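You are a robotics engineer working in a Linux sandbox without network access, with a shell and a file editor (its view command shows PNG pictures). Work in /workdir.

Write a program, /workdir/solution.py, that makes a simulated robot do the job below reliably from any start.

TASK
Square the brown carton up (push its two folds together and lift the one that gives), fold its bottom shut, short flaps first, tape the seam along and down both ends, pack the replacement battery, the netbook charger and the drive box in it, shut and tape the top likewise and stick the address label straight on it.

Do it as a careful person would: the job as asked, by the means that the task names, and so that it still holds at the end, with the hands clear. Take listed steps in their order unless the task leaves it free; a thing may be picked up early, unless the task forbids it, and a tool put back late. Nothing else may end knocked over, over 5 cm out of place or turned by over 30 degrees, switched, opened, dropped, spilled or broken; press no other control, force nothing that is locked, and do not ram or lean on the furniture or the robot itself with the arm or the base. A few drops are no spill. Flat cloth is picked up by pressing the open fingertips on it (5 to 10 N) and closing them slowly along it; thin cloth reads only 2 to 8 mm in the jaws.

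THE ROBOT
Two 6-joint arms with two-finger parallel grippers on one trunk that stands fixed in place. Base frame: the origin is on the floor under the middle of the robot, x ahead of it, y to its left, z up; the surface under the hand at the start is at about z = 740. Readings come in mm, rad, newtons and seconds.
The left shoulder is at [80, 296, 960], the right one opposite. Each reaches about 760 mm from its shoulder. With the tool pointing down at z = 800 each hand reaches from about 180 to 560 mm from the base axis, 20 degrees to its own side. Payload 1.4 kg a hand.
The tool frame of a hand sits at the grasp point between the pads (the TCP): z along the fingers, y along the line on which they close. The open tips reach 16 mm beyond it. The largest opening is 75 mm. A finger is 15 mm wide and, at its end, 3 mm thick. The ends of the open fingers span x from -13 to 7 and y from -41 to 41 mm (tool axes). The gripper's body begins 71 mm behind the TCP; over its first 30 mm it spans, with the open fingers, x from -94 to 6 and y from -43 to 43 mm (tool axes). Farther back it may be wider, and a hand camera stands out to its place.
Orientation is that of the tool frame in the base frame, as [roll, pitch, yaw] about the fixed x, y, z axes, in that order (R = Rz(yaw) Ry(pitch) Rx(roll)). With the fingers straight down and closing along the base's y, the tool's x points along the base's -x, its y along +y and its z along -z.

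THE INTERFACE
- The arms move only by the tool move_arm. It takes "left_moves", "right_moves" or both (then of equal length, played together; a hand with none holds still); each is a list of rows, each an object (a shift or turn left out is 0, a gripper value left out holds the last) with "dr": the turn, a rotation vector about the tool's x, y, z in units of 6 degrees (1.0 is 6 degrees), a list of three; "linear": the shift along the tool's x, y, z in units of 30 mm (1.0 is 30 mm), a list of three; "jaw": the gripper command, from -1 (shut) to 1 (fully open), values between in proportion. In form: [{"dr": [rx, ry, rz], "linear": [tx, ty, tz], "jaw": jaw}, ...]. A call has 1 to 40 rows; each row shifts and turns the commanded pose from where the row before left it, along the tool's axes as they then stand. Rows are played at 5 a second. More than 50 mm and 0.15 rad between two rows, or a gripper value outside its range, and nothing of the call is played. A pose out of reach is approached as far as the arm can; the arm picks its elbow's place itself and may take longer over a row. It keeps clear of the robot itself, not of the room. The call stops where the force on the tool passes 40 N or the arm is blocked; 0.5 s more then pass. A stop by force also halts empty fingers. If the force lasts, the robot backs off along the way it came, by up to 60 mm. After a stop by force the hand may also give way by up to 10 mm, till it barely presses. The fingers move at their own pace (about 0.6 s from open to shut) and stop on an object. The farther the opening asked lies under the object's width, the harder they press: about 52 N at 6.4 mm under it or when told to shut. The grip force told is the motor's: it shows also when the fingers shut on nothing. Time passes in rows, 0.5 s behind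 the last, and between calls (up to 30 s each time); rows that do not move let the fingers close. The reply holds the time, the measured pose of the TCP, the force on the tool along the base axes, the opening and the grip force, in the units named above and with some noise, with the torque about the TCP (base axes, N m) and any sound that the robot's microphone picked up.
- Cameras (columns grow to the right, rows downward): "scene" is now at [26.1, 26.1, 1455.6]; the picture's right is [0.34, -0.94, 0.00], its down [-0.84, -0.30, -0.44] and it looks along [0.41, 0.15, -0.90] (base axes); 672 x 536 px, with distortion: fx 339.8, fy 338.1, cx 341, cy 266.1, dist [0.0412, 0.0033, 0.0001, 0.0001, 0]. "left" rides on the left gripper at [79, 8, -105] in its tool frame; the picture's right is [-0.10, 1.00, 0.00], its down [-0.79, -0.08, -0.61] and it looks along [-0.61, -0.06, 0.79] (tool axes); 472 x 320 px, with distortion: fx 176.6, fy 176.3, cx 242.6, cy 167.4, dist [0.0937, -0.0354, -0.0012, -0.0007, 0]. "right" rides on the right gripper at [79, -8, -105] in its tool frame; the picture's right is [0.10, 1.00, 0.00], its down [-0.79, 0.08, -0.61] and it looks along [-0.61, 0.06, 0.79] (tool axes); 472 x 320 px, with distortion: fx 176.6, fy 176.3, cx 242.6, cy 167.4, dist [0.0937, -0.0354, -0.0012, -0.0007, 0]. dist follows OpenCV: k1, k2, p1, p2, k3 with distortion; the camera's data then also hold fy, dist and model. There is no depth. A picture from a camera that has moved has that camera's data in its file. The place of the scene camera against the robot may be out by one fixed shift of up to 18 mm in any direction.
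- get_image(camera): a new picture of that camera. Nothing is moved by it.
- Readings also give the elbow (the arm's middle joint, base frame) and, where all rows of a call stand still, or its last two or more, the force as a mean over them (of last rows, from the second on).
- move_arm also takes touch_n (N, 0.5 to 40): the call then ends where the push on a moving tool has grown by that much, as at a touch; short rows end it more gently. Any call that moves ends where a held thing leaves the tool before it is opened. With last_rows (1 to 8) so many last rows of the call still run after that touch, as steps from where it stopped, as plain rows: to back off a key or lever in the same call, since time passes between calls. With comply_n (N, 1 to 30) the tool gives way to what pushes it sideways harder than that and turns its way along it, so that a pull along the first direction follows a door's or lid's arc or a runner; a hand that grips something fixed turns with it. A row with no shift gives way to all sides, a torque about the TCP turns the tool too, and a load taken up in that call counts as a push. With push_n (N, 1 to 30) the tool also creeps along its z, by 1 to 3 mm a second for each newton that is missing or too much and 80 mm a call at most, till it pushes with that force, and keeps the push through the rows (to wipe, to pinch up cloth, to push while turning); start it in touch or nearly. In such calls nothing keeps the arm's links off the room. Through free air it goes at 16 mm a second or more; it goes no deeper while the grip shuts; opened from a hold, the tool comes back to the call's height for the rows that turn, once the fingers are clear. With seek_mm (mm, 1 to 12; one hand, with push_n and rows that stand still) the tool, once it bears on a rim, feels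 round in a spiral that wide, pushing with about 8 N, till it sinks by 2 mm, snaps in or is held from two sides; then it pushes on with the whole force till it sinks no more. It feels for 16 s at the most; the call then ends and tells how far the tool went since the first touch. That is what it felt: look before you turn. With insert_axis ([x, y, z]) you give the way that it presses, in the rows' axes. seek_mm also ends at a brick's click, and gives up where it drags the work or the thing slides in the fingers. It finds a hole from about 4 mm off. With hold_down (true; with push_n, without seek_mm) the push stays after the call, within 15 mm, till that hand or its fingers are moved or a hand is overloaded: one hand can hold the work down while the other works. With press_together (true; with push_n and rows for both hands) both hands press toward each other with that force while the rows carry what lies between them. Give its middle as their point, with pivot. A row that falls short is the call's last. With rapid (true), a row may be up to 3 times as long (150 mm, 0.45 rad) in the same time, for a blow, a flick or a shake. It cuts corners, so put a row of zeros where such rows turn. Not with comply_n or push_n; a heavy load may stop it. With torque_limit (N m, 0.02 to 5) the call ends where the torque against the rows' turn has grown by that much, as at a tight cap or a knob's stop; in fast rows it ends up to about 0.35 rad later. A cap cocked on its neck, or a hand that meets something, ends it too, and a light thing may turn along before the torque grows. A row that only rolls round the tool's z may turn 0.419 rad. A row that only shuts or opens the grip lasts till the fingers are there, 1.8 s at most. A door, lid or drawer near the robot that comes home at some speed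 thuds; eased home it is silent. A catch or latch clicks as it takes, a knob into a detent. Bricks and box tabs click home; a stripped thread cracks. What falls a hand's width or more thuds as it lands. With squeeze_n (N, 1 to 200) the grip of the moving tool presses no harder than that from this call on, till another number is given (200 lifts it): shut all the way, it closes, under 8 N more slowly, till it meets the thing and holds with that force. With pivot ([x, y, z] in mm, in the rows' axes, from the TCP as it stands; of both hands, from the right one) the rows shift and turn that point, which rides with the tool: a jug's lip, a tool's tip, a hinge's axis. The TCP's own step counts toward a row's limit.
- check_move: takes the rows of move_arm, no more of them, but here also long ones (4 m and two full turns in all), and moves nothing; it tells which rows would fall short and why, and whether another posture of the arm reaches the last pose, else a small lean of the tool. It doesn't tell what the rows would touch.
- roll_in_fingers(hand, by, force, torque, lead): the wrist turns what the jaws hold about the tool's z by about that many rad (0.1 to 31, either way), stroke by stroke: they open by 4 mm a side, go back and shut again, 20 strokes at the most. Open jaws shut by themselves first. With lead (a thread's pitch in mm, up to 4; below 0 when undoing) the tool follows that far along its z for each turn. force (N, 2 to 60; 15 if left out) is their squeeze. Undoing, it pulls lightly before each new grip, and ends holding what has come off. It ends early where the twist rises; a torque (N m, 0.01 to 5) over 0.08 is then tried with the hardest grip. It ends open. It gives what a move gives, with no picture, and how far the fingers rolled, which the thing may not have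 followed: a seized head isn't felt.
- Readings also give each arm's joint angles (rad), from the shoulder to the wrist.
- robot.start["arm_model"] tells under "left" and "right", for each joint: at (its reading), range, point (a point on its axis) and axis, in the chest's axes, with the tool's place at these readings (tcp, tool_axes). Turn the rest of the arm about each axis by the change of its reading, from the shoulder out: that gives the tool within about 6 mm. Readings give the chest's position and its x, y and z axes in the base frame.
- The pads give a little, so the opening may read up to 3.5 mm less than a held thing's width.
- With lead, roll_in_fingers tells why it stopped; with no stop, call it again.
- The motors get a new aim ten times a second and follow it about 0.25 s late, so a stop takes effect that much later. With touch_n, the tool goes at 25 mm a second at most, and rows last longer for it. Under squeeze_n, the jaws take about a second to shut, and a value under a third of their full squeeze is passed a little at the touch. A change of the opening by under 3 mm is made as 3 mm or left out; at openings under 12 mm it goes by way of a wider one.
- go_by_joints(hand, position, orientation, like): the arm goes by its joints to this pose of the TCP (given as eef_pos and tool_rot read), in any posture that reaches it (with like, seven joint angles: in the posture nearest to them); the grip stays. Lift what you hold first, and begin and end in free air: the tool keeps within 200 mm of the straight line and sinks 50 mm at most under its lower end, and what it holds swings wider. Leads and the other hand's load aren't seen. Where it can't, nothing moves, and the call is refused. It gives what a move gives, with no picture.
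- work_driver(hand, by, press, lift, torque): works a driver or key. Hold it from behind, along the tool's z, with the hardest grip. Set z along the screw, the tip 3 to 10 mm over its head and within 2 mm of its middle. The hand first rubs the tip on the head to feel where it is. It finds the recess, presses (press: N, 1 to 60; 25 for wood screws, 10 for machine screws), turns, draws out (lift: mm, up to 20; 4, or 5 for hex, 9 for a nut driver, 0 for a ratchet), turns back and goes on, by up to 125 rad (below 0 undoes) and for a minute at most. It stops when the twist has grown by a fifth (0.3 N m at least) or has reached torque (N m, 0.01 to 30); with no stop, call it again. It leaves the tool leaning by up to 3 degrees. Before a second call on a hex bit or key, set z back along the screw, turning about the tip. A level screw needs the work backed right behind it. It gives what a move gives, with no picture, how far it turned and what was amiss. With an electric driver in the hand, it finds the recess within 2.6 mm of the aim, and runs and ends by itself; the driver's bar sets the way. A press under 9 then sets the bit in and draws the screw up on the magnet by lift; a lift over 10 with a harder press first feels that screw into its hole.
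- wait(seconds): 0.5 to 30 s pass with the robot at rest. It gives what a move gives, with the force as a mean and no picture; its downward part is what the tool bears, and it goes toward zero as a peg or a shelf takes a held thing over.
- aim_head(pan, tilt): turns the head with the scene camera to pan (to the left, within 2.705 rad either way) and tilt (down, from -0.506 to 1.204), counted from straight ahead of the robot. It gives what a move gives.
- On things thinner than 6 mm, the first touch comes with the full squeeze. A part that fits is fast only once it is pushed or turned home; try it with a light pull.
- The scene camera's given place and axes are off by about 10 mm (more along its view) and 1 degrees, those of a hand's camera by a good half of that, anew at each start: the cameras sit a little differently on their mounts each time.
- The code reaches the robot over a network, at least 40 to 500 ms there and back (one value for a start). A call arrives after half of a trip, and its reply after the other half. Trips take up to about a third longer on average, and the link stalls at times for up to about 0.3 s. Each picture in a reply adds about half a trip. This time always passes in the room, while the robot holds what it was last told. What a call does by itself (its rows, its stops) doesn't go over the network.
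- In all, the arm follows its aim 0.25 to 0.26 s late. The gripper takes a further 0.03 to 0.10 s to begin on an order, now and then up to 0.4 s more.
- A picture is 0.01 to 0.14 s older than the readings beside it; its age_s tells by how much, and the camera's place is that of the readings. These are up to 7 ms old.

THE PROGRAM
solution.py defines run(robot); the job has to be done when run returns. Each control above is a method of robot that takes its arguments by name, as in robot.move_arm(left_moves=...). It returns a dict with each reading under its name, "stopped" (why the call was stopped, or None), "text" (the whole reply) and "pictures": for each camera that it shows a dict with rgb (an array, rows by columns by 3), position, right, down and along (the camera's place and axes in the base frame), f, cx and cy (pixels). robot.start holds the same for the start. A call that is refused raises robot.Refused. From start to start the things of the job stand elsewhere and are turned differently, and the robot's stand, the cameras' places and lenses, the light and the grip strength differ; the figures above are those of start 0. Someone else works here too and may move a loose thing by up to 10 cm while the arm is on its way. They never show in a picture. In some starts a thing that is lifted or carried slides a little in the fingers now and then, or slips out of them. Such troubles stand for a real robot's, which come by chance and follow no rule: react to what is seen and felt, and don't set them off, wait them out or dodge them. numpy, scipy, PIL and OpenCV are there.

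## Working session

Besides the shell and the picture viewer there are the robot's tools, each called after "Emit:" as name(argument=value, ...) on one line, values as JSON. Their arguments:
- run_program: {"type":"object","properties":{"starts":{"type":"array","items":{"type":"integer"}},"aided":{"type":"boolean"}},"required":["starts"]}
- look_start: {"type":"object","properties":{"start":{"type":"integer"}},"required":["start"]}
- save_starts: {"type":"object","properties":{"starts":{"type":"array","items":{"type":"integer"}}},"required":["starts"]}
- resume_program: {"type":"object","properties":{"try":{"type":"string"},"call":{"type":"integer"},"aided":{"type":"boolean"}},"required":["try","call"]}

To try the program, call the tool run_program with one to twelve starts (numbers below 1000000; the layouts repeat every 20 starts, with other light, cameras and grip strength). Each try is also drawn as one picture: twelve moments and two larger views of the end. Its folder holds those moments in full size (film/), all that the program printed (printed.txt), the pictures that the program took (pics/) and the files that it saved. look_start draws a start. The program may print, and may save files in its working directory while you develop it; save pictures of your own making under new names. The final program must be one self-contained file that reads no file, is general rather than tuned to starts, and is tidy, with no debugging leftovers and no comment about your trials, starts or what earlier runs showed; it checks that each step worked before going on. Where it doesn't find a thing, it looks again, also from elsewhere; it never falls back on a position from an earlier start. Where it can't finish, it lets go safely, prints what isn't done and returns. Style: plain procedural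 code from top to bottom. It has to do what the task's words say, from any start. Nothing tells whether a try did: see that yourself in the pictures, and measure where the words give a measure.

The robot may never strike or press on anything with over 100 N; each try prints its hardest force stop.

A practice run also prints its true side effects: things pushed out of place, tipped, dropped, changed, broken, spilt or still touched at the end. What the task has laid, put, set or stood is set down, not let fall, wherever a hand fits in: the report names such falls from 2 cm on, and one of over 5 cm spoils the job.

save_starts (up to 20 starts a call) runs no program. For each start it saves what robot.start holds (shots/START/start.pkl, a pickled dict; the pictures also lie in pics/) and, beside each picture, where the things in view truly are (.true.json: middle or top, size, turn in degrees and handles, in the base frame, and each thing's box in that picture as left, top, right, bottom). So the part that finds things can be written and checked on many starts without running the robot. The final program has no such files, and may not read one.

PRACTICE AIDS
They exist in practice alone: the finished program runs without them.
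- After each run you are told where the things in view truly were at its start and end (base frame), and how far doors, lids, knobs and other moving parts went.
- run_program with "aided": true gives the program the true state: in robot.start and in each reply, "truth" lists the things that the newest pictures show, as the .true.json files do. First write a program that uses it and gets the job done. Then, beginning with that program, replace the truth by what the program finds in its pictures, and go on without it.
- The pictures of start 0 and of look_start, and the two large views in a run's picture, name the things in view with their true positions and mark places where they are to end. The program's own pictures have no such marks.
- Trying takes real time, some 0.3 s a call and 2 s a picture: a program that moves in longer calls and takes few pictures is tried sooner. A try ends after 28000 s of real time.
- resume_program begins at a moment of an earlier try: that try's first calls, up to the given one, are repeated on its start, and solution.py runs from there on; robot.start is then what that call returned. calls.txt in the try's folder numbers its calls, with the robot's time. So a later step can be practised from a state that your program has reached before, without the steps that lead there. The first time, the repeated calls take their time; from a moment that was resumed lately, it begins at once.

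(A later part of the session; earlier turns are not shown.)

Emit:
run_program(starts=[205,206,207,208,209,210,211,212,213,214,215,216])

```text
start 205: the program ran to its end; ended at 1966 s after 879 calls; force stops 0; side effects: none; picture: runs/110_start205/film.png
truly, at the start (base frame, mm): brown carton middle [390.0, -6.0, 742.0], turned -105.0 degrees; replacement battery middle [387.0, 358.0, 749.0], turned 150.0 degrees; brown carton inside top [351.0, 4.0, 813.0], turned -105.0 degrees; netbook charger middle [255.0, 175.0, 754.0], turned 107.0 degrees; drive box middle [561.0, 193.0, 751.0], turned 71.0 degrees; address label middle [544.0, -154.0, 815.0], turned -105.0 degrees; brown carton left bottom flap middle [325.0, 53.0, 748.0], turned to 0.0 degrees (shut 90.0, open 0.0); brown carton left wall middle [400.0, 32.0, 748.0], turned to 2.0 degrees (shut 90.0, open 0.0); brown carton front bottom flap middle [311.0, 15.0, 742.0], turned to 0.0 degrees (shut 90.0, open 0.0); red tape gun middle [468.0, -430.0, 769.0], turned -4.0 degrees; brown carton left top flap middle [475.0, 12.0, 748.0], turned to 0.0 degrees (shut 90.0, open 0.0); brown carton front top flap middle [468.0, -28.0, 742.0], turned to 0.0 degrees (shut 90.0, open 0.0); brown carton right wall middle [342.0, -180.0, 744.0], turned to 2.0 degrees (shut 90.0, open 0.0); brown carton right bottom flap middle [268.0, -160.0, 744.0], turned to -0.0 degrees (shut 90.0, open 0.0); brown carton back wall middle [353.0, -141.0, 751.0], turned to 178.0 degrees (shut 90.0, open 0.0); brown carton back top flap middle [431.0, -163.0, 751.0], turned to 0.0 degrees (shut 90.0, open 0.0)
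truly, at the end (base frame, mm): brown carton middle [405.0, -22.0, 787.0], turned 155.0 degrees; address label middle [434.0, 69.0, 835.0], turned -116.0 degrees; folded blue t-shirt middle [363.0, -730.0, 771.0], turned -89.0 degrees; folded grey t-shirt middle [355.0, -738.0, 750.0], turned -91.0 degrees
truly, parts that move: brown carton left bottom flap turns from 90 (shut) to 0 (open) degrees: 0 at the start, -2 to 149.2 on the way, 89.7 at the end; brown carton left wall turns from 90 (shut) to 0 (open) degrees: 2 at the start, 2 to 135 on the way, 88.1 at the end; brown carton front bottom flap turns from 90 (shut) to 0 (open) degrees: 0 at the start, -3 to 90.3 on the way, 90 at the end; brown carton left top flap turns from 90 (shut) to 0 (open) degrees: 0 at the start, -3 to 146.8 on the way, 90 at the end; brown carton front top flap turns from 90 (shut) to 0 (open) degrees: 0 at the start, -1.1 to 90.3 on the way, 90.2 at the end; brown carton right wall turns from 90 (shut) to 0 (open) degrees: 2 at the start, 2 to 135 on the way, 88.1 at the end; brown carton right bottom flap turns from 90 (shut) to 0 (open) degrees: -0 at the start, -0 to 150.1 on the way, 89.7 at the end; brown carton back wall turns from 90 (shut) to 0 (open) degrees: 178 at the start, 45 to 178 on the way, 91.9 at the end
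The carton is packed, taped and labelled.

start 206: the program ran to its end; ended at 2556 s after 1170 calls; force stops 0; side effects: none; picture: runs/110_start206/film.png
truly, at the start (base frame, mm): brown carton middle [403.0, -139.0, 742.0], turned -86.0 degrees; replacement battery middle [514.0, 214.0, 749.0], turned -147.0 degrees; brown carton inside top [364.0, -142.0, 813.0], turned -86.0 degrees; netbook charger middle [635.0, -60.0, 754.0], turned -18.0 degrees; drive box middle [589.0, 70.0, 751.0], turned 74.0 degrees; address label middle [612.0, -298.0, 815.0], turned -111.0 degrees; brown carton front bottom flap middle [322.0, -146.0, 742.0], turned to 0.0 degrees (shut 90.0, open 0.0); brown carton left bottom flap middle [323.0, -105.0, 748.0], turned to 0.0 degrees (shut 90.0, open 0.0); brown carton back bottom flap middle [333.0, -285.0, 751.0], turned to 0.0 degrees (shut 90.0, open 0.0); brown carton left wall middle [400.0, -99.0, 748.0], turned to 2.0 degrees (shut 90.0, open 0.0); brown carton back wall middle [414.0, -279.0, 751.0], turned to 178.0 degrees (shut 90.0, open 0.0); brown carton left top flap middle [477.0, -93.0, 748.0], turned to 0.0 degrees (shut 90.0, open 0.0); brown carton front top flap middle [484.0, -133.0, 742.0], turned to 0.0 degrees (shut 90.0, open 0.0); brown carton back top flap middle [495.0, -272.0, 751.0], turned to 0.0 degrees (shut 90.0, open 0.0); label feeder middle [636.0, -308.0, 777.0], turned -111.0 degrees
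truly, at the end (base frame, mm): brown carton middle [448.0, 202.0, 787.0], turned -5.0 degrees; address label middle [437.0, 109.0, 835.0], turned -94.0 degrees
truly, parts that move: brown carton front bottom flap turns from 90 (shut) to 0 (open) degrees: 0 at the start, -3.7 to 90.4 on the way, 90 at the end; brown carton left bottom flap turns from 90 (shut) to 0 (open) degrees: 0 at the start, 0 to 149.4 on the way, 89.7 at the end; brown carton back bottom flap turns from 90 (shut) to 0 (open) degrees: 0 at the start, -11.4 to 90.4 on the way, 90 at the end; brown carton left wall turns from 90 (shut) to 0 (open) degrees: 2 at the start, 2 to 135 on the way, 88.1 at the end; brown carton back wall turns from 90 (shut) to 0 (open) degrees: 178 at the start, 45 to 178 on the way, 91.9 at the end; brown carton left top flap turns from 90 (shut) to 0 (open) degrees: 0 at the start, -1.1 to 146.7 on the way, 90 at the end; brown carton front top flap turns from 90 (shut) to 0 (open) degrees: 0 at the start, -0.5 to 90.3 on the way, 90.2 at the end; brown carton back top flap turns from 90 (shut) to 0 (open) degrees: 0 at the start, -4.6 to 90.4 on the way, 90.3 at the end
Trouble: the tape gun ran off its way
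The carton is packed, taped and labelled.

start 207: the program ran to its end; ended at 2032 s after 931 calls; force stops 0; side effects: none; picture: runs/110_start207/film.png
truly, at the start (base frame, mm): brown carton middle [362.0, -119.0, 742.0], turned -90.0 degrees; replacement battery middle [343.0, 239.0, 749.0], turned -1.0 degrees; brown carton inside top [323.0, -119.0, 813.0], turned -90.0 degrees; netbook charger middle [376.0, 96.0, 754.0], turned -121.0 degrees; drive box middle [497.0, 57.0, 751.0], turned 52.0 degrees; address label middle [672.0, -232.0, 815.0], turned -109.0 degrees; brown carton left wall middle [363.0, -79.0, 748.0], turned to 2.0 degrees (shut 90.0, open 0.0); brown carton back wall middle [362.0, -259.0, 751.0], turned to 178.0 degrees (shut 90.0, open 0.0); brown carton front bottom flap middle [281.0, -119.0, 742.0], turned to 0.0 degrees (shut 90.0, open 0.0); brown carton front top flap middle [444.0, -120.0, 742.0], turned to 0.0 degrees (shut 90.0, open 0.0); brown carton left bottom flap middle [285.0, -79.0, 748.0], turned to 0.0 degrees (shut 90.0, open 0.0); brown carton left top flap middle [440.0, -80.0, 748.0], turned to 0.0 degrees (shut 90.0, open 0.0); brown carton back bottom flap middle [280.0, -259.0, 751.0], turned to 0.0 degrees (shut 90.0, open 0.0); brown carton back top flap middle [443.0, -260.0, 751.0], turned to 0.0 degrees (shut 90.0, open 0.0); red tape gun middle [493.0, -474.0, 769.0], turned 17.0 degrees; label feeder middle [696.0, -241.0, 777.0], turned -109.0 degrees
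truly, at the end (base frame, mm): brown carton middle [420.0, 122.0, 787.0], turned -10.0 degrees; address label middle [410.0, 73.0, 835.0], turned -100.0 degrees; folded blue t-shirt middle [363.0, -780.0, 771.0], turned -89.0 degrees
truly, parts that move: brown carton left wall turns from 90 (shut) to 0 (open) degrees: 2 at the start, 2 to 135 on the way, 88.6 at the end; brown carton back wall turns from 90 (shut) to 0 (open) degrees: 178 at the start, 45 to 178 on the way, 91.4 at the end; brown carton front bottom flap turns from 90 (shut) to 0 (open) degrees: 0 at the start, -1 to 90.4 on the way, 90 at the end; brown carton front top flap turns from 90 (shut) to 0 (open) degrees: 0 at the start, -1.4 to 90.4 on the way, 90.3 at the end; brown carton left bottom flap turns from 90 (shut) to 0 (open) degrees: 0 at the start, 0 to 150.4 on the way, 89.7 at the end; brown carton left top flap turns from 90 (shut) to 0 (open) degrees: 0 at the start, -2.2 to 146.7 on the way, 90 at the end; brown carton back bottom flap turns from 90 (shut) to 0 (open) degrees: 0 at the start, -10.6 to 90.4 on the way, 90 at the end; brown carton back top flap turns from 90 (shut) to 0 (open) degrees: 0 at the start, -10 to 90.3 on the way, 90.2 at the end
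The carton is packed, taped and labelled.

start 208: the program ran to its end; ended at 2295 s after 1000 calls; force stops 0; side effects: none; picture: runs/110_start208/film.png
truly, at the start (base frame, mm): brown carton middle [313.0, -17.0, 742.0], turned -113.0 degrees; replacement battery middle [404.0, 261.0, 749.0], turned 4.0 degrees; brown carton inside top [277.0, -1.0, 813.0], turned -113.0 degrees; netbook charger middle [545.0, 170.0, 754.0], turned 39.0 degrees; drive box middle [316.0, 173.0, 751.0], turned -10.0 degrees; address label middle [574.0, -155.0, 815.0], turned -109.0 degrees; brown carton back wall middle [258.0, -145.0, 751.0], turned to 178.0 degrees (shut 90.0, open 0.0); brown carton back top flap middle [332.0, -178.0, 751.0], turned to 0.0 degrees (shut 90.0, open 0.0); brown carton front top flap middle [388.0, -49.0, 742.0], turned to 0.0 degrees (shut 90.0, open 0.0); brown carton back bottom flap middle [183.0, -113.0, 751.0], turned to 0.0 degrees (shut 90.0, open 0.0); brown carton left wall middle [329.0, 20.0, 748.0], turned to 2.0 degrees (shut 90.0, open 0.0); brown carton left top flap middle [400.0, -11.0, 748.0], turned to 0.0 degrees (shut 90.0, open 0.0); brown carton front bottom flap middle [239.0, 15.0, 742.0], turned to 0.0 degrees (shut 90.0, open 0.0); brown carton left bottom flap middle [258.0, 51.0, 748.0], turned to 0.0 degrees (shut 90.0, open 0.0); red tape gun middle [395.0, -389.0, 769.0], turned 19.0 degrees; label feeder middle [599.0, -163.0, 777.0], turned -109.0 degrees
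truly, at the end (base frame, mm): brown carton middle [425.0, 192.0, 787.0], turned -9.0 degrees; address label middle [410.0, 103.0, 835.0], turned -100.0 degrees; folded blue t-shirt middle [313.0, -680.0, 771.0], turned -89.0 degrees; folded grey t-shirt middle [305.0, -688.0, 750.0], turned -91.0 degrees
truly, parts that move: brown carton back wall turns from 90 (shut) to 0 (open) degrees: 178 at the start, 45 to 178 on the way, 91.2 at the end; brown carton back top flap turns from 90 (shut) to 0 (open) degrees: 0 at the start, -9.1 to 90.4 on the way, 90.3 at the end; brown carton front top flap turns from 90 (shut) to 0 (open) degrees: 0 at the start, -1.4 to 90.3 on the way, 90.2 at the end; brown carton back bottom flap turns from 90 (shut) to 0 (open) degrees: 0 at the start, -11.4 to 90.4 on the way, 90 at the end; brown carton left wall turns from 90 (shut) to 0 (open) degrees: 2 at the start, 2 to 135 on the way, 88.8 at the end; brown carton left top flap turns from 90 (shut) to 0 (open) degrees: 0 at the start, -5.8 to 146.6 on the way, 89.9 at the end; brown carton front bottom flap turns from 90 (shut) to 0 (open) degrees: 0 at the start, -0.7 to 90.4 on the way, 90 at the end; brown carton left bottom flap turns from 90 (shut) to 0 (open) degrees: 0 at the start, -2.2 to 149.4 on the way, 89.7 at the end
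Trouble: the drive box slipped out of the hand
The carton is packed, taped and labelled.

start 209: the program ran to its end; ended at 2232 s after 999 calls; force stops 0; side effects: none; picture: runs/110_start209/film.png
truly, at the start (base frame, mm): brown carton middle [289.0, -14.0, 742.0], turned -73.0 degrees; replacement battery middle [461.0, 287.0, 749.0], turned 60.0 degrees; brown carton inside top [251.0, -25.0, 813.0], turned -73.0 degrees; netbook charger middle [324.0, 166.0, 754.0], turned -153.0 degrees; drive box middle [512.0, -49.0, 751.0], turned 77.0 degrees; address label middle [616.0, -285.0, 815.0], turned -80.0 degrees; brown carton back wall middle [331.0, -147.0, 751.0], turned to 178.0 degrees (shut 90.0, open 0.0); brown carton back bottom flap middle [253.0, -171.0, 751.0], turned to 0.0 degrees (shut 90.0, open 0.0); brown carton back top flap middle [408.0, -123.0, 751.0], turned to 0.0 degrees (shut 90.0, open 0.0); brown carton front bottom flap middle [211.0, -38.0, 742.0], turned to 0.0 degrees (shut 90.0, open 0.0); brown carton left wall middle [277.0, 25.0, 748.0], turned to 2.0 degrees (shut 90.0, open 0.0); brown carton front top flap middle [366.0, 11.0, 742.0], turned to 0.0 degrees (shut 90.0, open 0.0); brown carton left bottom flap middle [203.0, 2.0, 748.0], turned to 0.0 degrees (shut 90.0, open 0.0); brown carton left top flap middle [351.0, 48.0, 748.0], turned to 0.0 degrees (shut 90.0, open 0.0); label feeder middle [641.0, -280.0, 777.0], turned -80.0 degrees; red tape gun middle [494.0, -459.0, 769.0], turned 4.0 degrees
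truly, at the end (base frame, mm): brown carton middle [409.0, 51.0, 787.0], turned 173.0 degrees; address label middle [421.0, 105.0, 835.0], turned -97.0 degrees; folded blue t-shirt middle [363.0, -780.0, 771.0], turned -89.0 degrees
truly, parts that move: brown carton back wall turns from 90 (shut) to 0 (open) degrees: 178 at the start, 45 to 178 on the way, 92 at the end; brown carton back bottom flap turns from 90 (shut) to 0 (open) degrees: 0 at the start, -12 to 90.4 on the way, 90 at the end; brown carton back top flap turns from 90 (shut) to 0 (open) degrees: 0 at the start, -7 to 90.3 on the way, 90.2 at the end; brown carton front bottom flap turns from 90 (shut) to 0 (open) degrees: 0 at the start, -2.9 to 90.4 on the way, 90 at the end; brown carton left wall turns from 90 (shut) to 0 (open) degrees: 2 at the start, 2 to 135 on the way, 88 at the end; brown carton front top flap turns from 90 (shut) to 0 (open) degrees: 0 at the start, -0.7 to 90.4 on the way, 90.3 at the end; brown carton left bottom flap turns from 90 (shut) to 0 (open) degrees: 0 at the start, 0 to 150 on the way, 89.7 at the end; brown carton left top flap turns from 90 (shut) to 0 (open) degrees: 0 at the start, -8.6 to 146.8 on the way, 90 at the end
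Trouble: the battery slipped out of the hand
The carton is packed, taped and labelled.

start 210: the program ran to its end; ended at 2165 s after 957 calls; force stops 0; side effects: none; picture: runs/110_start210/film.png
truly, at the start (base frame, mm): brown carton middle [390.0, 67.0, 742.0], turned -78.0 degrees; replacement battery middle [450.0, 335.0, 749.0], turned -80.0 degrees; brown carton inside top [352.0, 58.0, 813.0], turned -78.0 degrees; netbook charger middle [314.0, 295.0, 754.0], turned 126.0 degrees; drive box middle [581.0, 272.0, 751.0], turned -164.0 degrees; address label middle [601.0, -11.0, 815.0], turned -78.0 degrees; brown carton back bottom flap middle [341.0, -87.0, 751.0], turned to 0.0 degrees (shut 90.0, open 0.0); brown carton front bottom flap middle [311.0, 49.0, 742.0], turned to 0.0 degrees (shut 90.0, open 0.0); brown carton left bottom flap middle [306.0, 89.0, 748.0], turned to 0.0 degrees (shut 90.0, open 0.0); brown carton back wall middle [420.0, -70.0, 751.0], turned to 178.0 degrees (shut 90.0, open 0.0); brown carton left wall middle [382.0, 106.0, 748.0], turned to 2.0 degrees (shut 90.0, open 0.0); brown carton left top flap middle [457.0, 123.0, 748.0], turned to 0.0 degrees (shut 90.0, open 0.0); brown carton front top flap middle [470.0, 84.0, 742.0], turned to 0.0 degrees (shut 90.0, open 0.0); brown carton back top flap middle [500.0, -52.0, 751.0], turned to 0.0 degrees (shut 90.0, open 0.0); label feeder middle [626.0, -5.0, 777.0], turned -78.0 degrees; red tape gun middle [541.0, -311.0, 769.0], turned -10.0 degrees
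truly, at the end (base frame, mm): brown carton middle [423.0, 189.0, 787.0], turned -5.0 degrees; address label middle [412.0, 107.0, 835.0], turned -95.0 degrees; folded blue t-shirt middle [413.0, -630.0, 771.0], turned -89.0 degrees; folded grey t-shirt middle [405.0, -638.0, 750.0], turned -91.0 degrees
truly, parts that move: brown carton back bottom flap turns from 90 (shut) to 0 (open) degrees: 0 at the start, -11 to 90.4 on the way, 90 at the end; brown carton front bottom flap turns from 90 (shut) to 0 (open) degrees: 0 at the start, -1.2 to 90.4 on the way, 90 at the end; brown carton left bottom flap turns from 90 (shut) to 0 (open) degrees: 0 at the start, -2.5 to 149.5 on the way, 89.7 at the end; brown carton back wall turns from 90 (shut) to 0 (open) degrees: 178 at the start, 45 to 178 on the way, 91.9 at the end; brown carton left wall turns from 90 (shut) to 0 (open) degrees: 2 at the start, 2 to 135 on the way, 88.1 at the end; brown carton left top flap turns from 90 (shut) to 0 (open) degrees: 0 at the start, -2.8 to 146.7 on the way, 90 at the end; brown carton front top flap turns from 90 (shut) to 0 (open) degrees: 0 at the start, -0.6 to 90.3 on the way, 90.3 at the end; brown carton back top flap turns from 90 (shut) to 0 (open) degrees: 0 at the start, -11.6 to 90.4 on the way, 90.3 at the end
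Trouble: a short flap did not go down
Trouble: a short flap did not go down
The carton is packed, taped and labelled.

start 211: the program ran to its end; ended at 2406 s after 1085 calls; force stops 0; side effects: none; picture: runs/110_start211/film.png
truly, at the start (base frame, mm): brown carton middle [479.0, -156.0, 742.0], turned -94.0 degrees; replacement battery middle [404.0, 262.0, 749.0], turned -84.0 degrees; brown carton inside top [440.0, -153.0, 813.0], turned -94.0 degrees; netbook charger middle [456.0, 55.0, 754.0], turned -30.0 degrees; drive box middle [546.0, 187.0, 751.0], turned 164.0 degrees; address label middle [663.0, -297.0, 815.0], turned -96.0 degrees; brown carton back bottom flap middle [389.0, -290.0, 751.0], turned to 0.0 degrees (shut 90.0, open 0.0); brown carton front bottom flap middle [398.0, -150.0, 742.0], turned to 0.0 degrees (shut 90.0, open 0.0); brown carton left bottom flap middle [404.0, -111.0, 748.0], turned to 0.0 degrees (shut 90.0, open 0.0); brown carton back wall middle [470.0, -295.0, 751.0], turned to 178.0 degrees (shut 90.0, open 0.0); brown carton left wall middle [482.0, -116.0, 748.0], turned to 2.0 degrees (shut 90.0, open 0.0); brown carton back top flap middle [551.0, -300.0, 751.0], turned to 0.0 degrees (shut 90.0, open 0.0); brown carton front top flap middle [560.0, -161.0, 742.0], turned to 0.0 degrees (shut 90.0, open 0.0); brown carton left top flap middle [559.0, -120.0, 748.0], turned to 0.0 degrees (shut 90.0, open 0.0); red tape gun middle [517.0, -503.0, 769.0], turned 7.0 degrees; label feeder middle [689.0, -300.0, 777.0], turned -96.0 degrees
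truly, at the end (base frame, mm): brown carton middle [422.0, 116.0, 787.0], turned -9.0 degrees; address label middle [415.0, 68.0, 835.0], turned -99.0 degrees
truly, parts that move: brown carton back bottom flap turns from 90 (shut) to 0 (open) degrees: 0 at the start, -13.1 to 90.4 on the way, 90 at the end; brown carton front bottom flap turns from 90 (shut) to 0 (open) degrees: 0 at the start, -1.2 to 90.4 on the way, 90 at the end; brown carton left bottom flap turns from 90 (shut) to 0 (open) degrees: 0 at the start, -1.4 to 151.4 on the way, 89.7 at the end; brown carton back wall turns from 90 (shut) to 0 (open) degrees: 178 at the start, 45 to 178 on the way, 91.9 at the end; brown carton left wall turns from 90 (shut) to 0 (open) degrees: 2 at the start, 2 to 135 on the way, 88.1 at the end; brown carton back top flap turns from 90 (shut) to 0 (open) degrees: 0 at the start, -9.3 to 90.4 on the way, 90.2 at the end; brown carton front top flap turns from 90 (shut) to 0 (open) degrees: 0 at the start, -1.8 to 90.3 on the way, 90.3 at the end; brown carton left top flap turns from 90 (shut) to 0 (open) degrees: 0 at the start, -8 to 146.7 on the way, 90 at the end
Trouble: a short flap did not go down
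The carton is packed, taped and labelled.

start 212: the program ran to its end; ended at 2173 s after 974 calls; force stops 0; side effects: none; picture: runs/110_start212/film.png
truly, at the start (base frame, mm): brown carton middle [286.0, 37.0, 742.0], turned -103.0 degrees; replacement battery middle [292.0, 344.0, 749.0], turned 177.0 degrees; brown carton inside top [248.0, 46.0, 813.0], turned -103.0 degrees; netbook charger middle [341.0, 240.0, 754.0], turned -108.0 degrees; drive box middle [503.0, 83.0, 751.0], turned 93.0 degrees; address label middle [524.0, -120.0, 815.0], turned -107.0 degrees; brown carton back top flap middle [335.0, -117.0, 751.0], turned to 0.0 degrees (shut 90.0, open 0.0); brown carton back wall middle [256.0, -99.0, 751.0], turned to 178.0 degrees (shut 90.0, open 0.0); brown carton front top flap middle [366.0, 20.0, 742.0], turned to 0.0 degrees (shut 90.0, open 0.0); brown carton back bottom flap middle [176.0, -81.0, 751.0], turned to 0.0 degrees (shut 90.0, open 0.0); brown carton left top flap middle [371.0, 60.0, 748.0], turned to 0.0 degrees (shut 90.0, open 0.0); brown carton left wall middle [295.0, 77.0, 748.0], turned to 2.0 degrees (shut 90.0, open 0.0); brown carton front bottom flap middle [207.0, 55.0, 742.0], turned to 0.0 degrees (shut 90.0, open 0.0); brown carton left bottom flap middle [220.0, 94.0, 748.0], turned to 0.0 degrees (shut 90.0, open 0.0); label feeder middle [549.0, -128.0, 777.0], turned -107.0 degrees; red tape gun middle [363.0, -343.0, 769.0], turned -2.0 degrees
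truly, at the end (base frame, mm): brown carton middle [414.0, -13.0, 787.0], turned 179.0 degrees; address label middle [419.0, 83.0, 835.0], turned -89.0 degrees; folded blue t-shirt middle [313.0, -630.0, 771.0], turned -89.0 degrees; folded grey t-shirt middle [305.0, -638.0, 750.0], turned -91.0 degrees
truly, parts that move: brown carton back top flap turns from 90 (shut) to 0 (open) degrees: 0 at the start, -1.2 to 90.3 on the way, 90.3 at the end; brown carton back wall turns from 90 (shut) to 0 (open) degrees: 178 at the start, 45 to 178 on the way, 91.2 at the end; brown carton front top flap turns from 90 (shut) to 0 (open) degrees: 0 at the start, -8.8 to 90.3 on the way, 90.2 at the end; brown carton back bottom flap turns from 90 (shut) to 0 (open) degrees: 0 at the start, -10.4 to 90.4 on the way, 90 at the end; brown carton left top flap turns from 90 (shut) to 0 (open) degrees: 0 at the start, 0 to 138.3 on the way, 90 at the end; brown carton left wall turns from 90 (shut) to 0 (open) degrees: 2 at the start, 2 to 135 on the way, 88.9 at the end; brown carton front bottom flap turns from 90 (shut) to 0 (open) degrees: 0 at the start, -2 to 90.4 on the way, 90 at the end; brown carton left bottom flap turns from 90 (shut) to 0 (open) degrees: 0 at the start, -2.8 to 149.6 on the way, 89.7 at the end
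The carton is packed, taped and labelled.

start 213: the program ran to its end; ended at 2303 s after 995 calls; force stops 0; side effects: none; picture: runs/110_start213/film.png
truly, at the start (base frame, mm): brown carton middle [249.0, 105.0, 742.0], turned -74.0 degrees; replacement battery middle [371.0, 323.0, 749.0], turned 168.0 degrees; brown carton inside top [211.0, 94.0, 813.0], turned -74.0 degrees; netbook charger middle [498.0, 48.0, 754.0], turned 109.0 degrees; drive box middle [516.0, 206.0, 751.0], turned 175.0 degrees; address label middle [506.0, -178.0, 815.0], turned -98.0 degrees; brown carton left top flap middle [313.0, 165.0, 748.0], turned to 0.0 degrees (shut 90.0, open 0.0); red tape gun middle [460.0, -357.0, 769.0], turned 2.0 degrees; brown carton left wall middle [238.0, 143.0, 748.0], turned to 2.0 degrees (shut 90.0, open 0.0); brown carton front top flap middle [328.0, 127.0, 742.0], turned to 0.0 degrees (shut 90.0, open 0.0); brown carton left bottom flap middle [164.0, 122.0, 748.0], turned to 0.0 degrees (shut 90.0, open 0.0); folded blue t-shirt middle [313.0, -680.0, 771.0], turned -89.0 degrees; folded grey t-shirt middle [305.0, -688.0, 750.0], turned -91.0 degrees; brown carton front bottom flap middle [171.0, 83.0, 742.0], turned to 0.0 degrees (shut 90.0, open 0.0); label feeder middle [531.0, -182.0, 777.0], turned -98.0 degrees; brown carton right bottom flap middle [224.0, -89.0, 744.0], turned to -0.0 degrees (shut 90.0, open 0.0)
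truly, at the end (base frame, mm): brown carton middle [417.0, 142.0, 787.0], turned -10.0 degrees; address label middle [407.0, 96.0, 835.0], turned -99.0 degrees; folded blue t-shirt middle [313.0, -680.0, 771.0], turned -89.0 degrees; folded grey t-shirt middle [305.0, -688.0, 750.0], turned -91.0 degrees
truly, parts that move: brown carton left top flap turns from 90 (shut) to 0 (open) degrees: 0 at the start, -3.5 to 146.7 on the way, 90 at the end; brown carton left wall turns from 90 (shut) to 0 (open) degrees: 2 at the start, 2 to 135 on the way, 88.5 at the end; brown carton front top flap turns from 90 (shut) to 0 (open) degrees: 0 at the start, -1.8 to 90.3 on the way, 90.3 at the end; brown carton left bottom flap turns from 90 (shut) to 0 (open) degrees: 0 at the start, -4 to 149.5 on the way, 89.7 at the end; brown carton front bottom flap turns from 90 (shut) to 0 (open) degrees: 0 at the start, -2.9 to 90.4 on the way, 90 at the end; brown carton right bottom flap turns from 90 (shut) to 0 (open) degrees: -0 at the start, -0.9 to 150.4 on the way, 89.7 at the end; brown carton right wall turns from 90 (shut) to 0 (open) degrees: 2 at the start, 2 to 135 on the way, 88.5 at the end; brown carton back bottom flap turns from 90 (shut) to 0 (open) degrees: 0 at the start, -10.8 to 90.4 on the way, 90 at the end
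The carton is packed, taped and labelled.

start 214: the program ran to its end; ended at 2209 s after 972 calls; force stops 0; side effects: none; picture: runs/110_start214/film.png
truly, at the start (base frame, mm): brown carton middle [320.0, 70.0, 742.0], turned -90.0 degrees; replacement battery middle [511.0, 298.0, 749.0], turned -144.0 degrees; brown carton inside top [280.0, 70.0, 813.0], turned -90.0 degrees; netbook charger middle [235.0, 308.0, 754.0], turned 162.0 degrees; drive box middle [510.0, 169.0, 751.0], turned -165.0 degrees; address label middle [550.0, -90.0, 815.0], turned -90.0 degrees; brown carton back bottom flap middle [239.0, -70.0, 751.0], turned to 0.0 degrees (shut 90.0, open 0.0); brown carton back wall middle [320.0, -70.0, 751.0], turned to 178.0 degrees (shut 90.0, open 0.0); brown carton left wall middle [320.0, 110.0, 748.0], turned to 2.0 degrees (shut 90.0, open 0.0); brown carton back top flap middle [401.0, -70.0, 751.0], turned to 0.0 degrees (shut 90.0, open 0.0); brown carton front bottom flap middle [239.0, 70.0, 742.0], turned to 0.0 degrees (shut 90.0, open 0.0); brown carton left top flap middle [397.0, 110.0, 748.0], turned to 0.0 degrees (shut 90.0, open 0.0); brown carton left bottom flap middle [243.0, 110.0, 748.0], turned to 0.0 degrees (shut 90.0, open 0.0); brown carton front top flap middle [401.0, 70.0, 742.0], turned to 0.0 degrees (shut 90.0, open 0.0); red tape gun middle [364.0, -306.0, 769.0], turned 10.0 degrees; label feeder middle [576.0, -90.0, 777.0], turned -90.0 degrees
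truly, at the end (base frame, mm): brown carton middle [445.0, 188.0, 787.0], turned -11.0 degrees; address label middle [433.0, 143.0, 836.0], turned -101.0 degrees; folded blue t-shirt middle [313.0, -630.0, 771.0], turned -89.0 degrees; folded grey t-shirt middle [305.0, -638.0, 750.0], turned -91.0 degrees
truly, parts that move: brown carton back bottom flap turns from 90 (shut) to 0 (open) degrees: 0 at the start, -9 to 90.4 on the way, 90 at the end; brown carton back wall turns from 90 (shut) to 0 (open) degrees: 178 at the start, 45 to 178 on the way, 91 at the end; brown carton left wall turns from 90 (shut) to 0 (open) degrees: 2 at the start, 2 to 135 on the way, 89 at the end; brown carton back top flap turns from 90 (shut) to 0 (open) degrees: 0 at the start, -8 to 90.4 on the way, 90.2 at the end; brown carton front bottom flap turns from 90 (shut) to 0 (open) degrees: 0 at the start, -1.4 to 90.4 on the way, 90 at the end; brown carton left top flap turns from 90 (shut) to 0 (open) degrees: 0 at the start, -1.8 to 146.7 on the way, 90 at the end; brown carton left bottom flap turns from 90 (shut) to 0 (open) degrees: 0 at the start, 0 to 150.6 on the way, 89.7 at the end; brown carton front top flap turns from 90 (shut) to 0 (open) degrees: 0 at the start, -2.1 to 90.3 on the way, 90.3 at the end
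Trouble: a short flap did not go down
The carton is packed, taped and labelled.

start 215: the program ran to its end; ended at 2294 s after 989 calls; force stops 1, the hardest at 40 N; side effects: none; picture: runs/110_start215/film.png
truly, at the start (base frame, mm): replacement battery middle [418.0, 206.0, 749.0], turned -160.0 degrees; brown carton inside top [412.0, -20.0, 813.0], turned -76.0 degrees; netbook charger middle [306.0, 412.0, 754.0], turned -66.0 degrees; drive box middle [632.0, 93.0, 751.0], turned 71.0 degrees; address label middle [698.0, -142.0, 815.0], turned -93.0 degrees; brown carton front bottom flap middle [371.0, -30.0, 742.0], turned to 0.0 degrees (shut 90.0, open 0.0); brown carton left bottom flap middle [366.0, 10.0, 748.0], turned to 0.0 degrees (shut 90.0, open 0.0); brown carton back bottom flap middle [404.0, -166.0, 751.0], turned to 0.0 degrees (shut 90.0, open 0.0); brown carton left wall middle [441.0, 28.0, 748.0], turned to 2.0 degrees (shut 90.0, open 0.0); brown carton back wall middle [483.0, -147.0, 751.0], turned to 178.0 degrees (shut 90.0, open 0.0); brown carton front top flap middle [530.0, 8.0, 742.0], turned to 0.0 degrees (shut 90.0, open 0.0); brown carton left top flap middle [516.0, 46.0, 748.0], turned to 0.0 degrees (shut 90.0, open 0.0); brown carton back top flap middle [562.0, -128.0, 751.0], turned to 0.0 degrees (shut 90.0, open 0.0); red tape gun middle [438.0, -338.0, 769.0], turned 11.0 degrees; label feeder middle [724.0, -143.0, 777.0], turned -93.0 degrees
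truly, at the end (base frame, mm): brown carton middle [404.0, 3.0, 787.0], turned 166.0 degrees; address label middle [412.0, 46.0, 835.0], turned -105.0 degrees; folded blue t-shirt middle [413.0, -680.0, 771.0], turned -89.0 degrees; folded grey t-shirt middle [405.0, -688.0, 750.0], turned -91.0 degrees
truly, parts that move: brown carton front bottom flap turns from 90 (shut) to 0 (open) degrees: 0 at the start, -0.1 to 90.4 on the way, 90 at the end; brown carton left bottom flap turns from 90 (shut) to 0 (open) degrees: 0 at the start, 0 to 148.5 on the way, 89.7 at the end; brown carton back bottom flap turns from 90 (shut) to 0 (open) degrees: 0 at the start, -10.9 to 90.3 on the way, 90 at the end; brown carton left wall turns from 90 (shut) to 0 (open) degrees: 2 at the start, 2 to 135 on the way, 88.1 at the end; brown carton back wall turns from 90 (shut) to 0 (open) degrees: 178 at the start, 45 to 178 on the way, 91.9 at the end; brown carton front top flap turns from 90 (shut) to 0 (open) degrees: 0 at the start, -0.6 to 90.4 on the way, 90.3 at the end; brown carton left top flap turns from 90 (shut) to 0 (open) degrees: 0 at the start, -5.2 to 146.7 on the way, 90 at the end; brown carton back top flap turns from 90 (shut) to 0 (open) degrees: 0 at the start, -8.8 to 90.3 on the way, 90.2 at the end
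The carton is packed, taped and labelled.

start 216: the program ran to its end; ended at 2224 s after 997 calls; force stops 0; side effects: none; picture: runs/110_start216/film.png
truly, at the start (base frame, mm): brown carton middle [353.0, -77.0, 742.0], turned -89.0 degrees; replacement battery middle [551.0, 205.0, 749.0], turned -134.0 degrees; brown carton inside top [313.0, -78.0, 813.0], turned -89.0 degrees; netbook charger middle [356.0, 208.0, 754.0], turned -80.0 degrees; drive box middle [559.0, -105.0, 751.0], turned -162.0 degrees; address label middle [652.0, -252.0, 815.0], turned -109.0 degrees; brown carton back wall middle [355.0, -217.0, 751.0], turned to 178.0 degrees (shut 90.0, open 0.0); brown carton back bottom flap middle [274.0, -218.0, 751.0], turned to 0.0 degrees (shut 90.0, open 0.0); brown carton back top flap middle [437.0, -215.0, 751.0], turned to 0.0 degrees (shut 90.0, open 0.0); brown carton front bottom flap middle [272.0, -78.0, 742.0], turned to 0.0 degrees (shut 90.0, open 0.0); brown carton left bottom flap middle [275.0, -38.0, 748.0], turned to 0.0 degrees (shut 90.0, open 0.0); brown carton left wall middle [352.0, -37.0, 748.0], turned to 2.0 degrees (shut 90.0, open 0.0); brown carton front top flap middle [434.0, -75.0, 742.0], turned to 0.0 degrees (shut 90.0, open 0.0); brown carton left top flap middle [430.0, -35.0, 748.0], turned to 0.0 degrees (shut 90.0, open 0.0); red tape gun middle [549.0, -481.0, 769.0], turned 16.0 degrees; label feeder middle [677.0, -261.0, 777.0], turned -109.0 degrees
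truly, at the end (base frame, mm): brown carton middle [431.0, 104.0, 787.0], turned -17.0 degrees; address label middle [406.0, 12.0, 835.0], turned -106.0 degrees; folded blue t-shirt middle [413.0, -780.0, 771.0], turned -89.0 degrees
truly, parts that move: brown carton back wall turns from 90 (shut) to 0 (open) degrees: 178 at the start, 45 to 178 on the way, 91.8 at the end; brown carton back bottom flap turns from 90 (shut) to 0 (open) degrees: 0 at the start, -12.6 to 90.3 on the way, 90 at the end; brown carton back top flap turns from 90 (shut) to 0 (open) degrees: 0 at the start, -9.6 to 90.4 on the way, 90.3 at the end; brown carton front bottom flap turns from 90 (shut) to 0 (open) degrees: 0 at the start, -1.2 to 90.4 on the way, 90 at the end; brown carton left bottom flap turns from 90 (shut) to 0 (open) degrees: 0 at the start, 0 to 150.4 on the way, 89.7 at the end; brown carton left wall turns from 90 (shut) to 0 (open) degrees: 2 at the start, 2 to 135 on the way, 88.2 at the end; brown carton front top flap turns from 90 (shut) to 0 (open) degrees: 0 at the start, -1.2 to 90.3 on the way, 90.2 at the end; brown carton left top flap turns from 90 (shut) to 0 (open) degrees: 0 at the start, -6.3 to 146.7 on the way, 90 at the end
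The carton is packed, taped and labelled.
```

```bash
cd /workdir
cp solution.py final_110.py; ls runs/110_start210 runs/110_start210/pics | head -20; ls runs/110_start210/pics | grep scene.png | tr '\n' ' '; cat runs/110_start210/printed.txt; cat runs/110_start210/pics/$(ls runs/110_start210/pics | grep json | tail -1) | head -c 700; grep -n "def fold_short_flaps" -A32 src/fold.py
```

```text
runs/110_start210:
calls.txt
film
film.png
pics
printed.txt
solution.py

runs/110_start210/pics:
000_left.json
000_left.png
000_right.json
000_right.png
000_scene.json
000_scene.png
008_scene.json
008_scene.png
013_left.json
013_left.png
017_left.json
000_scene.png 008_scene.png 086_scene.png 089_scene.png 1001_scene.png 141_scene.png 205_scene.png 207_scene.png 215_scene.png 237_scene.png 239_scene.png 244_scene.png 255_scene.png 262_scene.png 271_scene.png 279_scene.png 303_scene.png 308_scene.png 327_scene.png 334_scene.png 353_scene.png 357_scene.png 368_scene.png 376_scene.png 431_scene.png 454_scene.png 471_scene.png 481_scene.png 549_scene.png 551_scene.png 558_scene.png 571_scene.png 573_scene.png 575_scene.png 580_scene.png 597_scene.png 599_scene.png 610_scene.png 652_scene.png 681_scene.png 705_scene.png 712_scene.png 738_scene.png 743_scene.png 755_scene.png 762_scene.png 809_scene.png 829_scene.png 841_scene.png 905_scene.png 907_scene.png 932_scene.png 947_scene.png 999_scene.png Trouble: a short flap did not go down
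Trouble: a short flap did not go down
The carton is packed, taped and labelled.
{"position": [41.6, -0.0, 1465.0], "right": [-0.0005, -1.0, 0.0], "down": [-0.841, 0.0005, -0.5411], "along": [0.5411, -0.0003, -0.841], "f": 254.7, "cx": 341.0, "cy": 266.1, "fy": 253.3, "dist": [0.0412, 0.0033, 0.0001, 0.0001, 0], "model": "radial", "age_s": 0.097}226:def fold_short_flaps():
227-    """Fold both short flaps far in at once, or down on what is packed, so that they spring back to level."""
228-    carton = things["carton"]
229-    for flap in (0, 1) * 3:
230-        if carton.state[3] > 120 and carton.state[4 + flap] < 14:
231-            break_flap(flap)
232-    hands = come_to_flaps(short_flap_tools, (0, 1), 40)
233-    state = carton.state
234-    first = int(np.clip(min(state[4:6]), 0, 80) // 10 * 10)
235-
236-    def sweep(angles):
237-        follow(*[(arm, tip_path(state, R, [on_flap(state[3], flap, a) for a in angles(flap)]), np.zeros(3)) for arm, flap, R in hands],
238-               learn=False, rest=0)
239-
240-    sweep(lambda flap: np.linspace(-22, first, 5 + first // 6))
241-    reached, going = np.zeros(2), hands
242-    angles = list(range(first, 141, 10)) + [148, 148]
243-    for last, angle in zip(angles, angles[1:]):
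244-        if not going or follow(*[flap_move(arm, state, flap, R, last, angle) for arm, flap, R in going], learn=False):
245-            break
246-        for arm, flap, _ in going:
247-            reached[flap] = angle - max(lag(arm) - 4, 0)
248-        going = [hand for hand in going if lag(hand[0]) < (25 if angle < 125 else 11)]
249-        if len(going) < 2 and angle < 125:
250-            break
251-    call("wait", seconds=1)
252-    state[4:6] = np.maximum(state[4:6], sprung_back(reached))
253-    sweep(lambda flap: np.linspace(reached[flap] - 8, max(reached[flap] - 90, -20), 9))
254-    leave_flaps(hands)
255-    return min(reached) > 128
256-
257-
258-def crease(hand, backer, far):
```

```bash
cd /workdir; cat > t97.py <<'E'
"""t97.py RUN_START lo hi out: crops of the scene pictures round the work place"""
import sys,glob,cv2,numpy as np
def crops(d,lo,hi):
    out=[]
    for f in sorted(glob.glob(f'runs/{d}/pics/*_scene.png'),key=lambda f:int(f.split('/')[-1][:-10])):
        n=int(f.split('/')[-1][:-10])
        if lo<=n<=hi:
            im=cv2.resize(cv2.imread(f)[190:370,200:420],None,fx=1.7,fy=1.7,interpolation=cv2.INTER_CUBIC); cv2.putText(im,f'{d[-3:]} {n}',(3,14),0,.5,(255,255,0)); out.append(im)
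    return out
a=sys.argv[2:]; ims=[im for i in range(0,len(a),3) for im in crops(a[i],int(a[i+1]),int(a[i+2]))]
while len(ims)%5: ims.append(ims[0]*0)
cv2.imwrite(sys.argv[1],np.vstack([np.hstack(ims[i:i+5]) for i in range(0,len(ims),5)]))
E
python t97.py tmp/m3.png 110_start210 235 360  110_start210 705 770; for s in 211 212 214; do ls runs/110_start$s/pics | grep scene.png | sed 's/_scene.png//' | sort -n | tr '\n' ' '; echo; done
```

```text
000 006 084 087 165 216 284 286 293 313 315 322 331 335 345 353 378 386 404 409 422 427 441 447 500 521 543 553 613 615 645 655 663 676 678 680 686 707 709 720 757 820 845 852 877 882 896 902 946 966 977 1039 1041 1064 1080 1129 1131 
000 007 083 086 164 224 226 232 252 254 261 271 276 285 292 315 320 334 342 396 423 430 440 458 468 525 527 547 552 563 574 588 590 592 599 622 624 635 677 707 729 738 763 767 779 787 828 845 856 914 916 942 961 1017 1019 
000 008 086 089 148 189 191 197 217 219 223 234 239 248 253 276 281 294 302 320 326 339 346 400 427 446 456 519 521 525 535 543 560 562 564 569 591 593 607 665 699 728 737 762 769 782 789 832 848 858 920 922 951 969 1014 1016 
```

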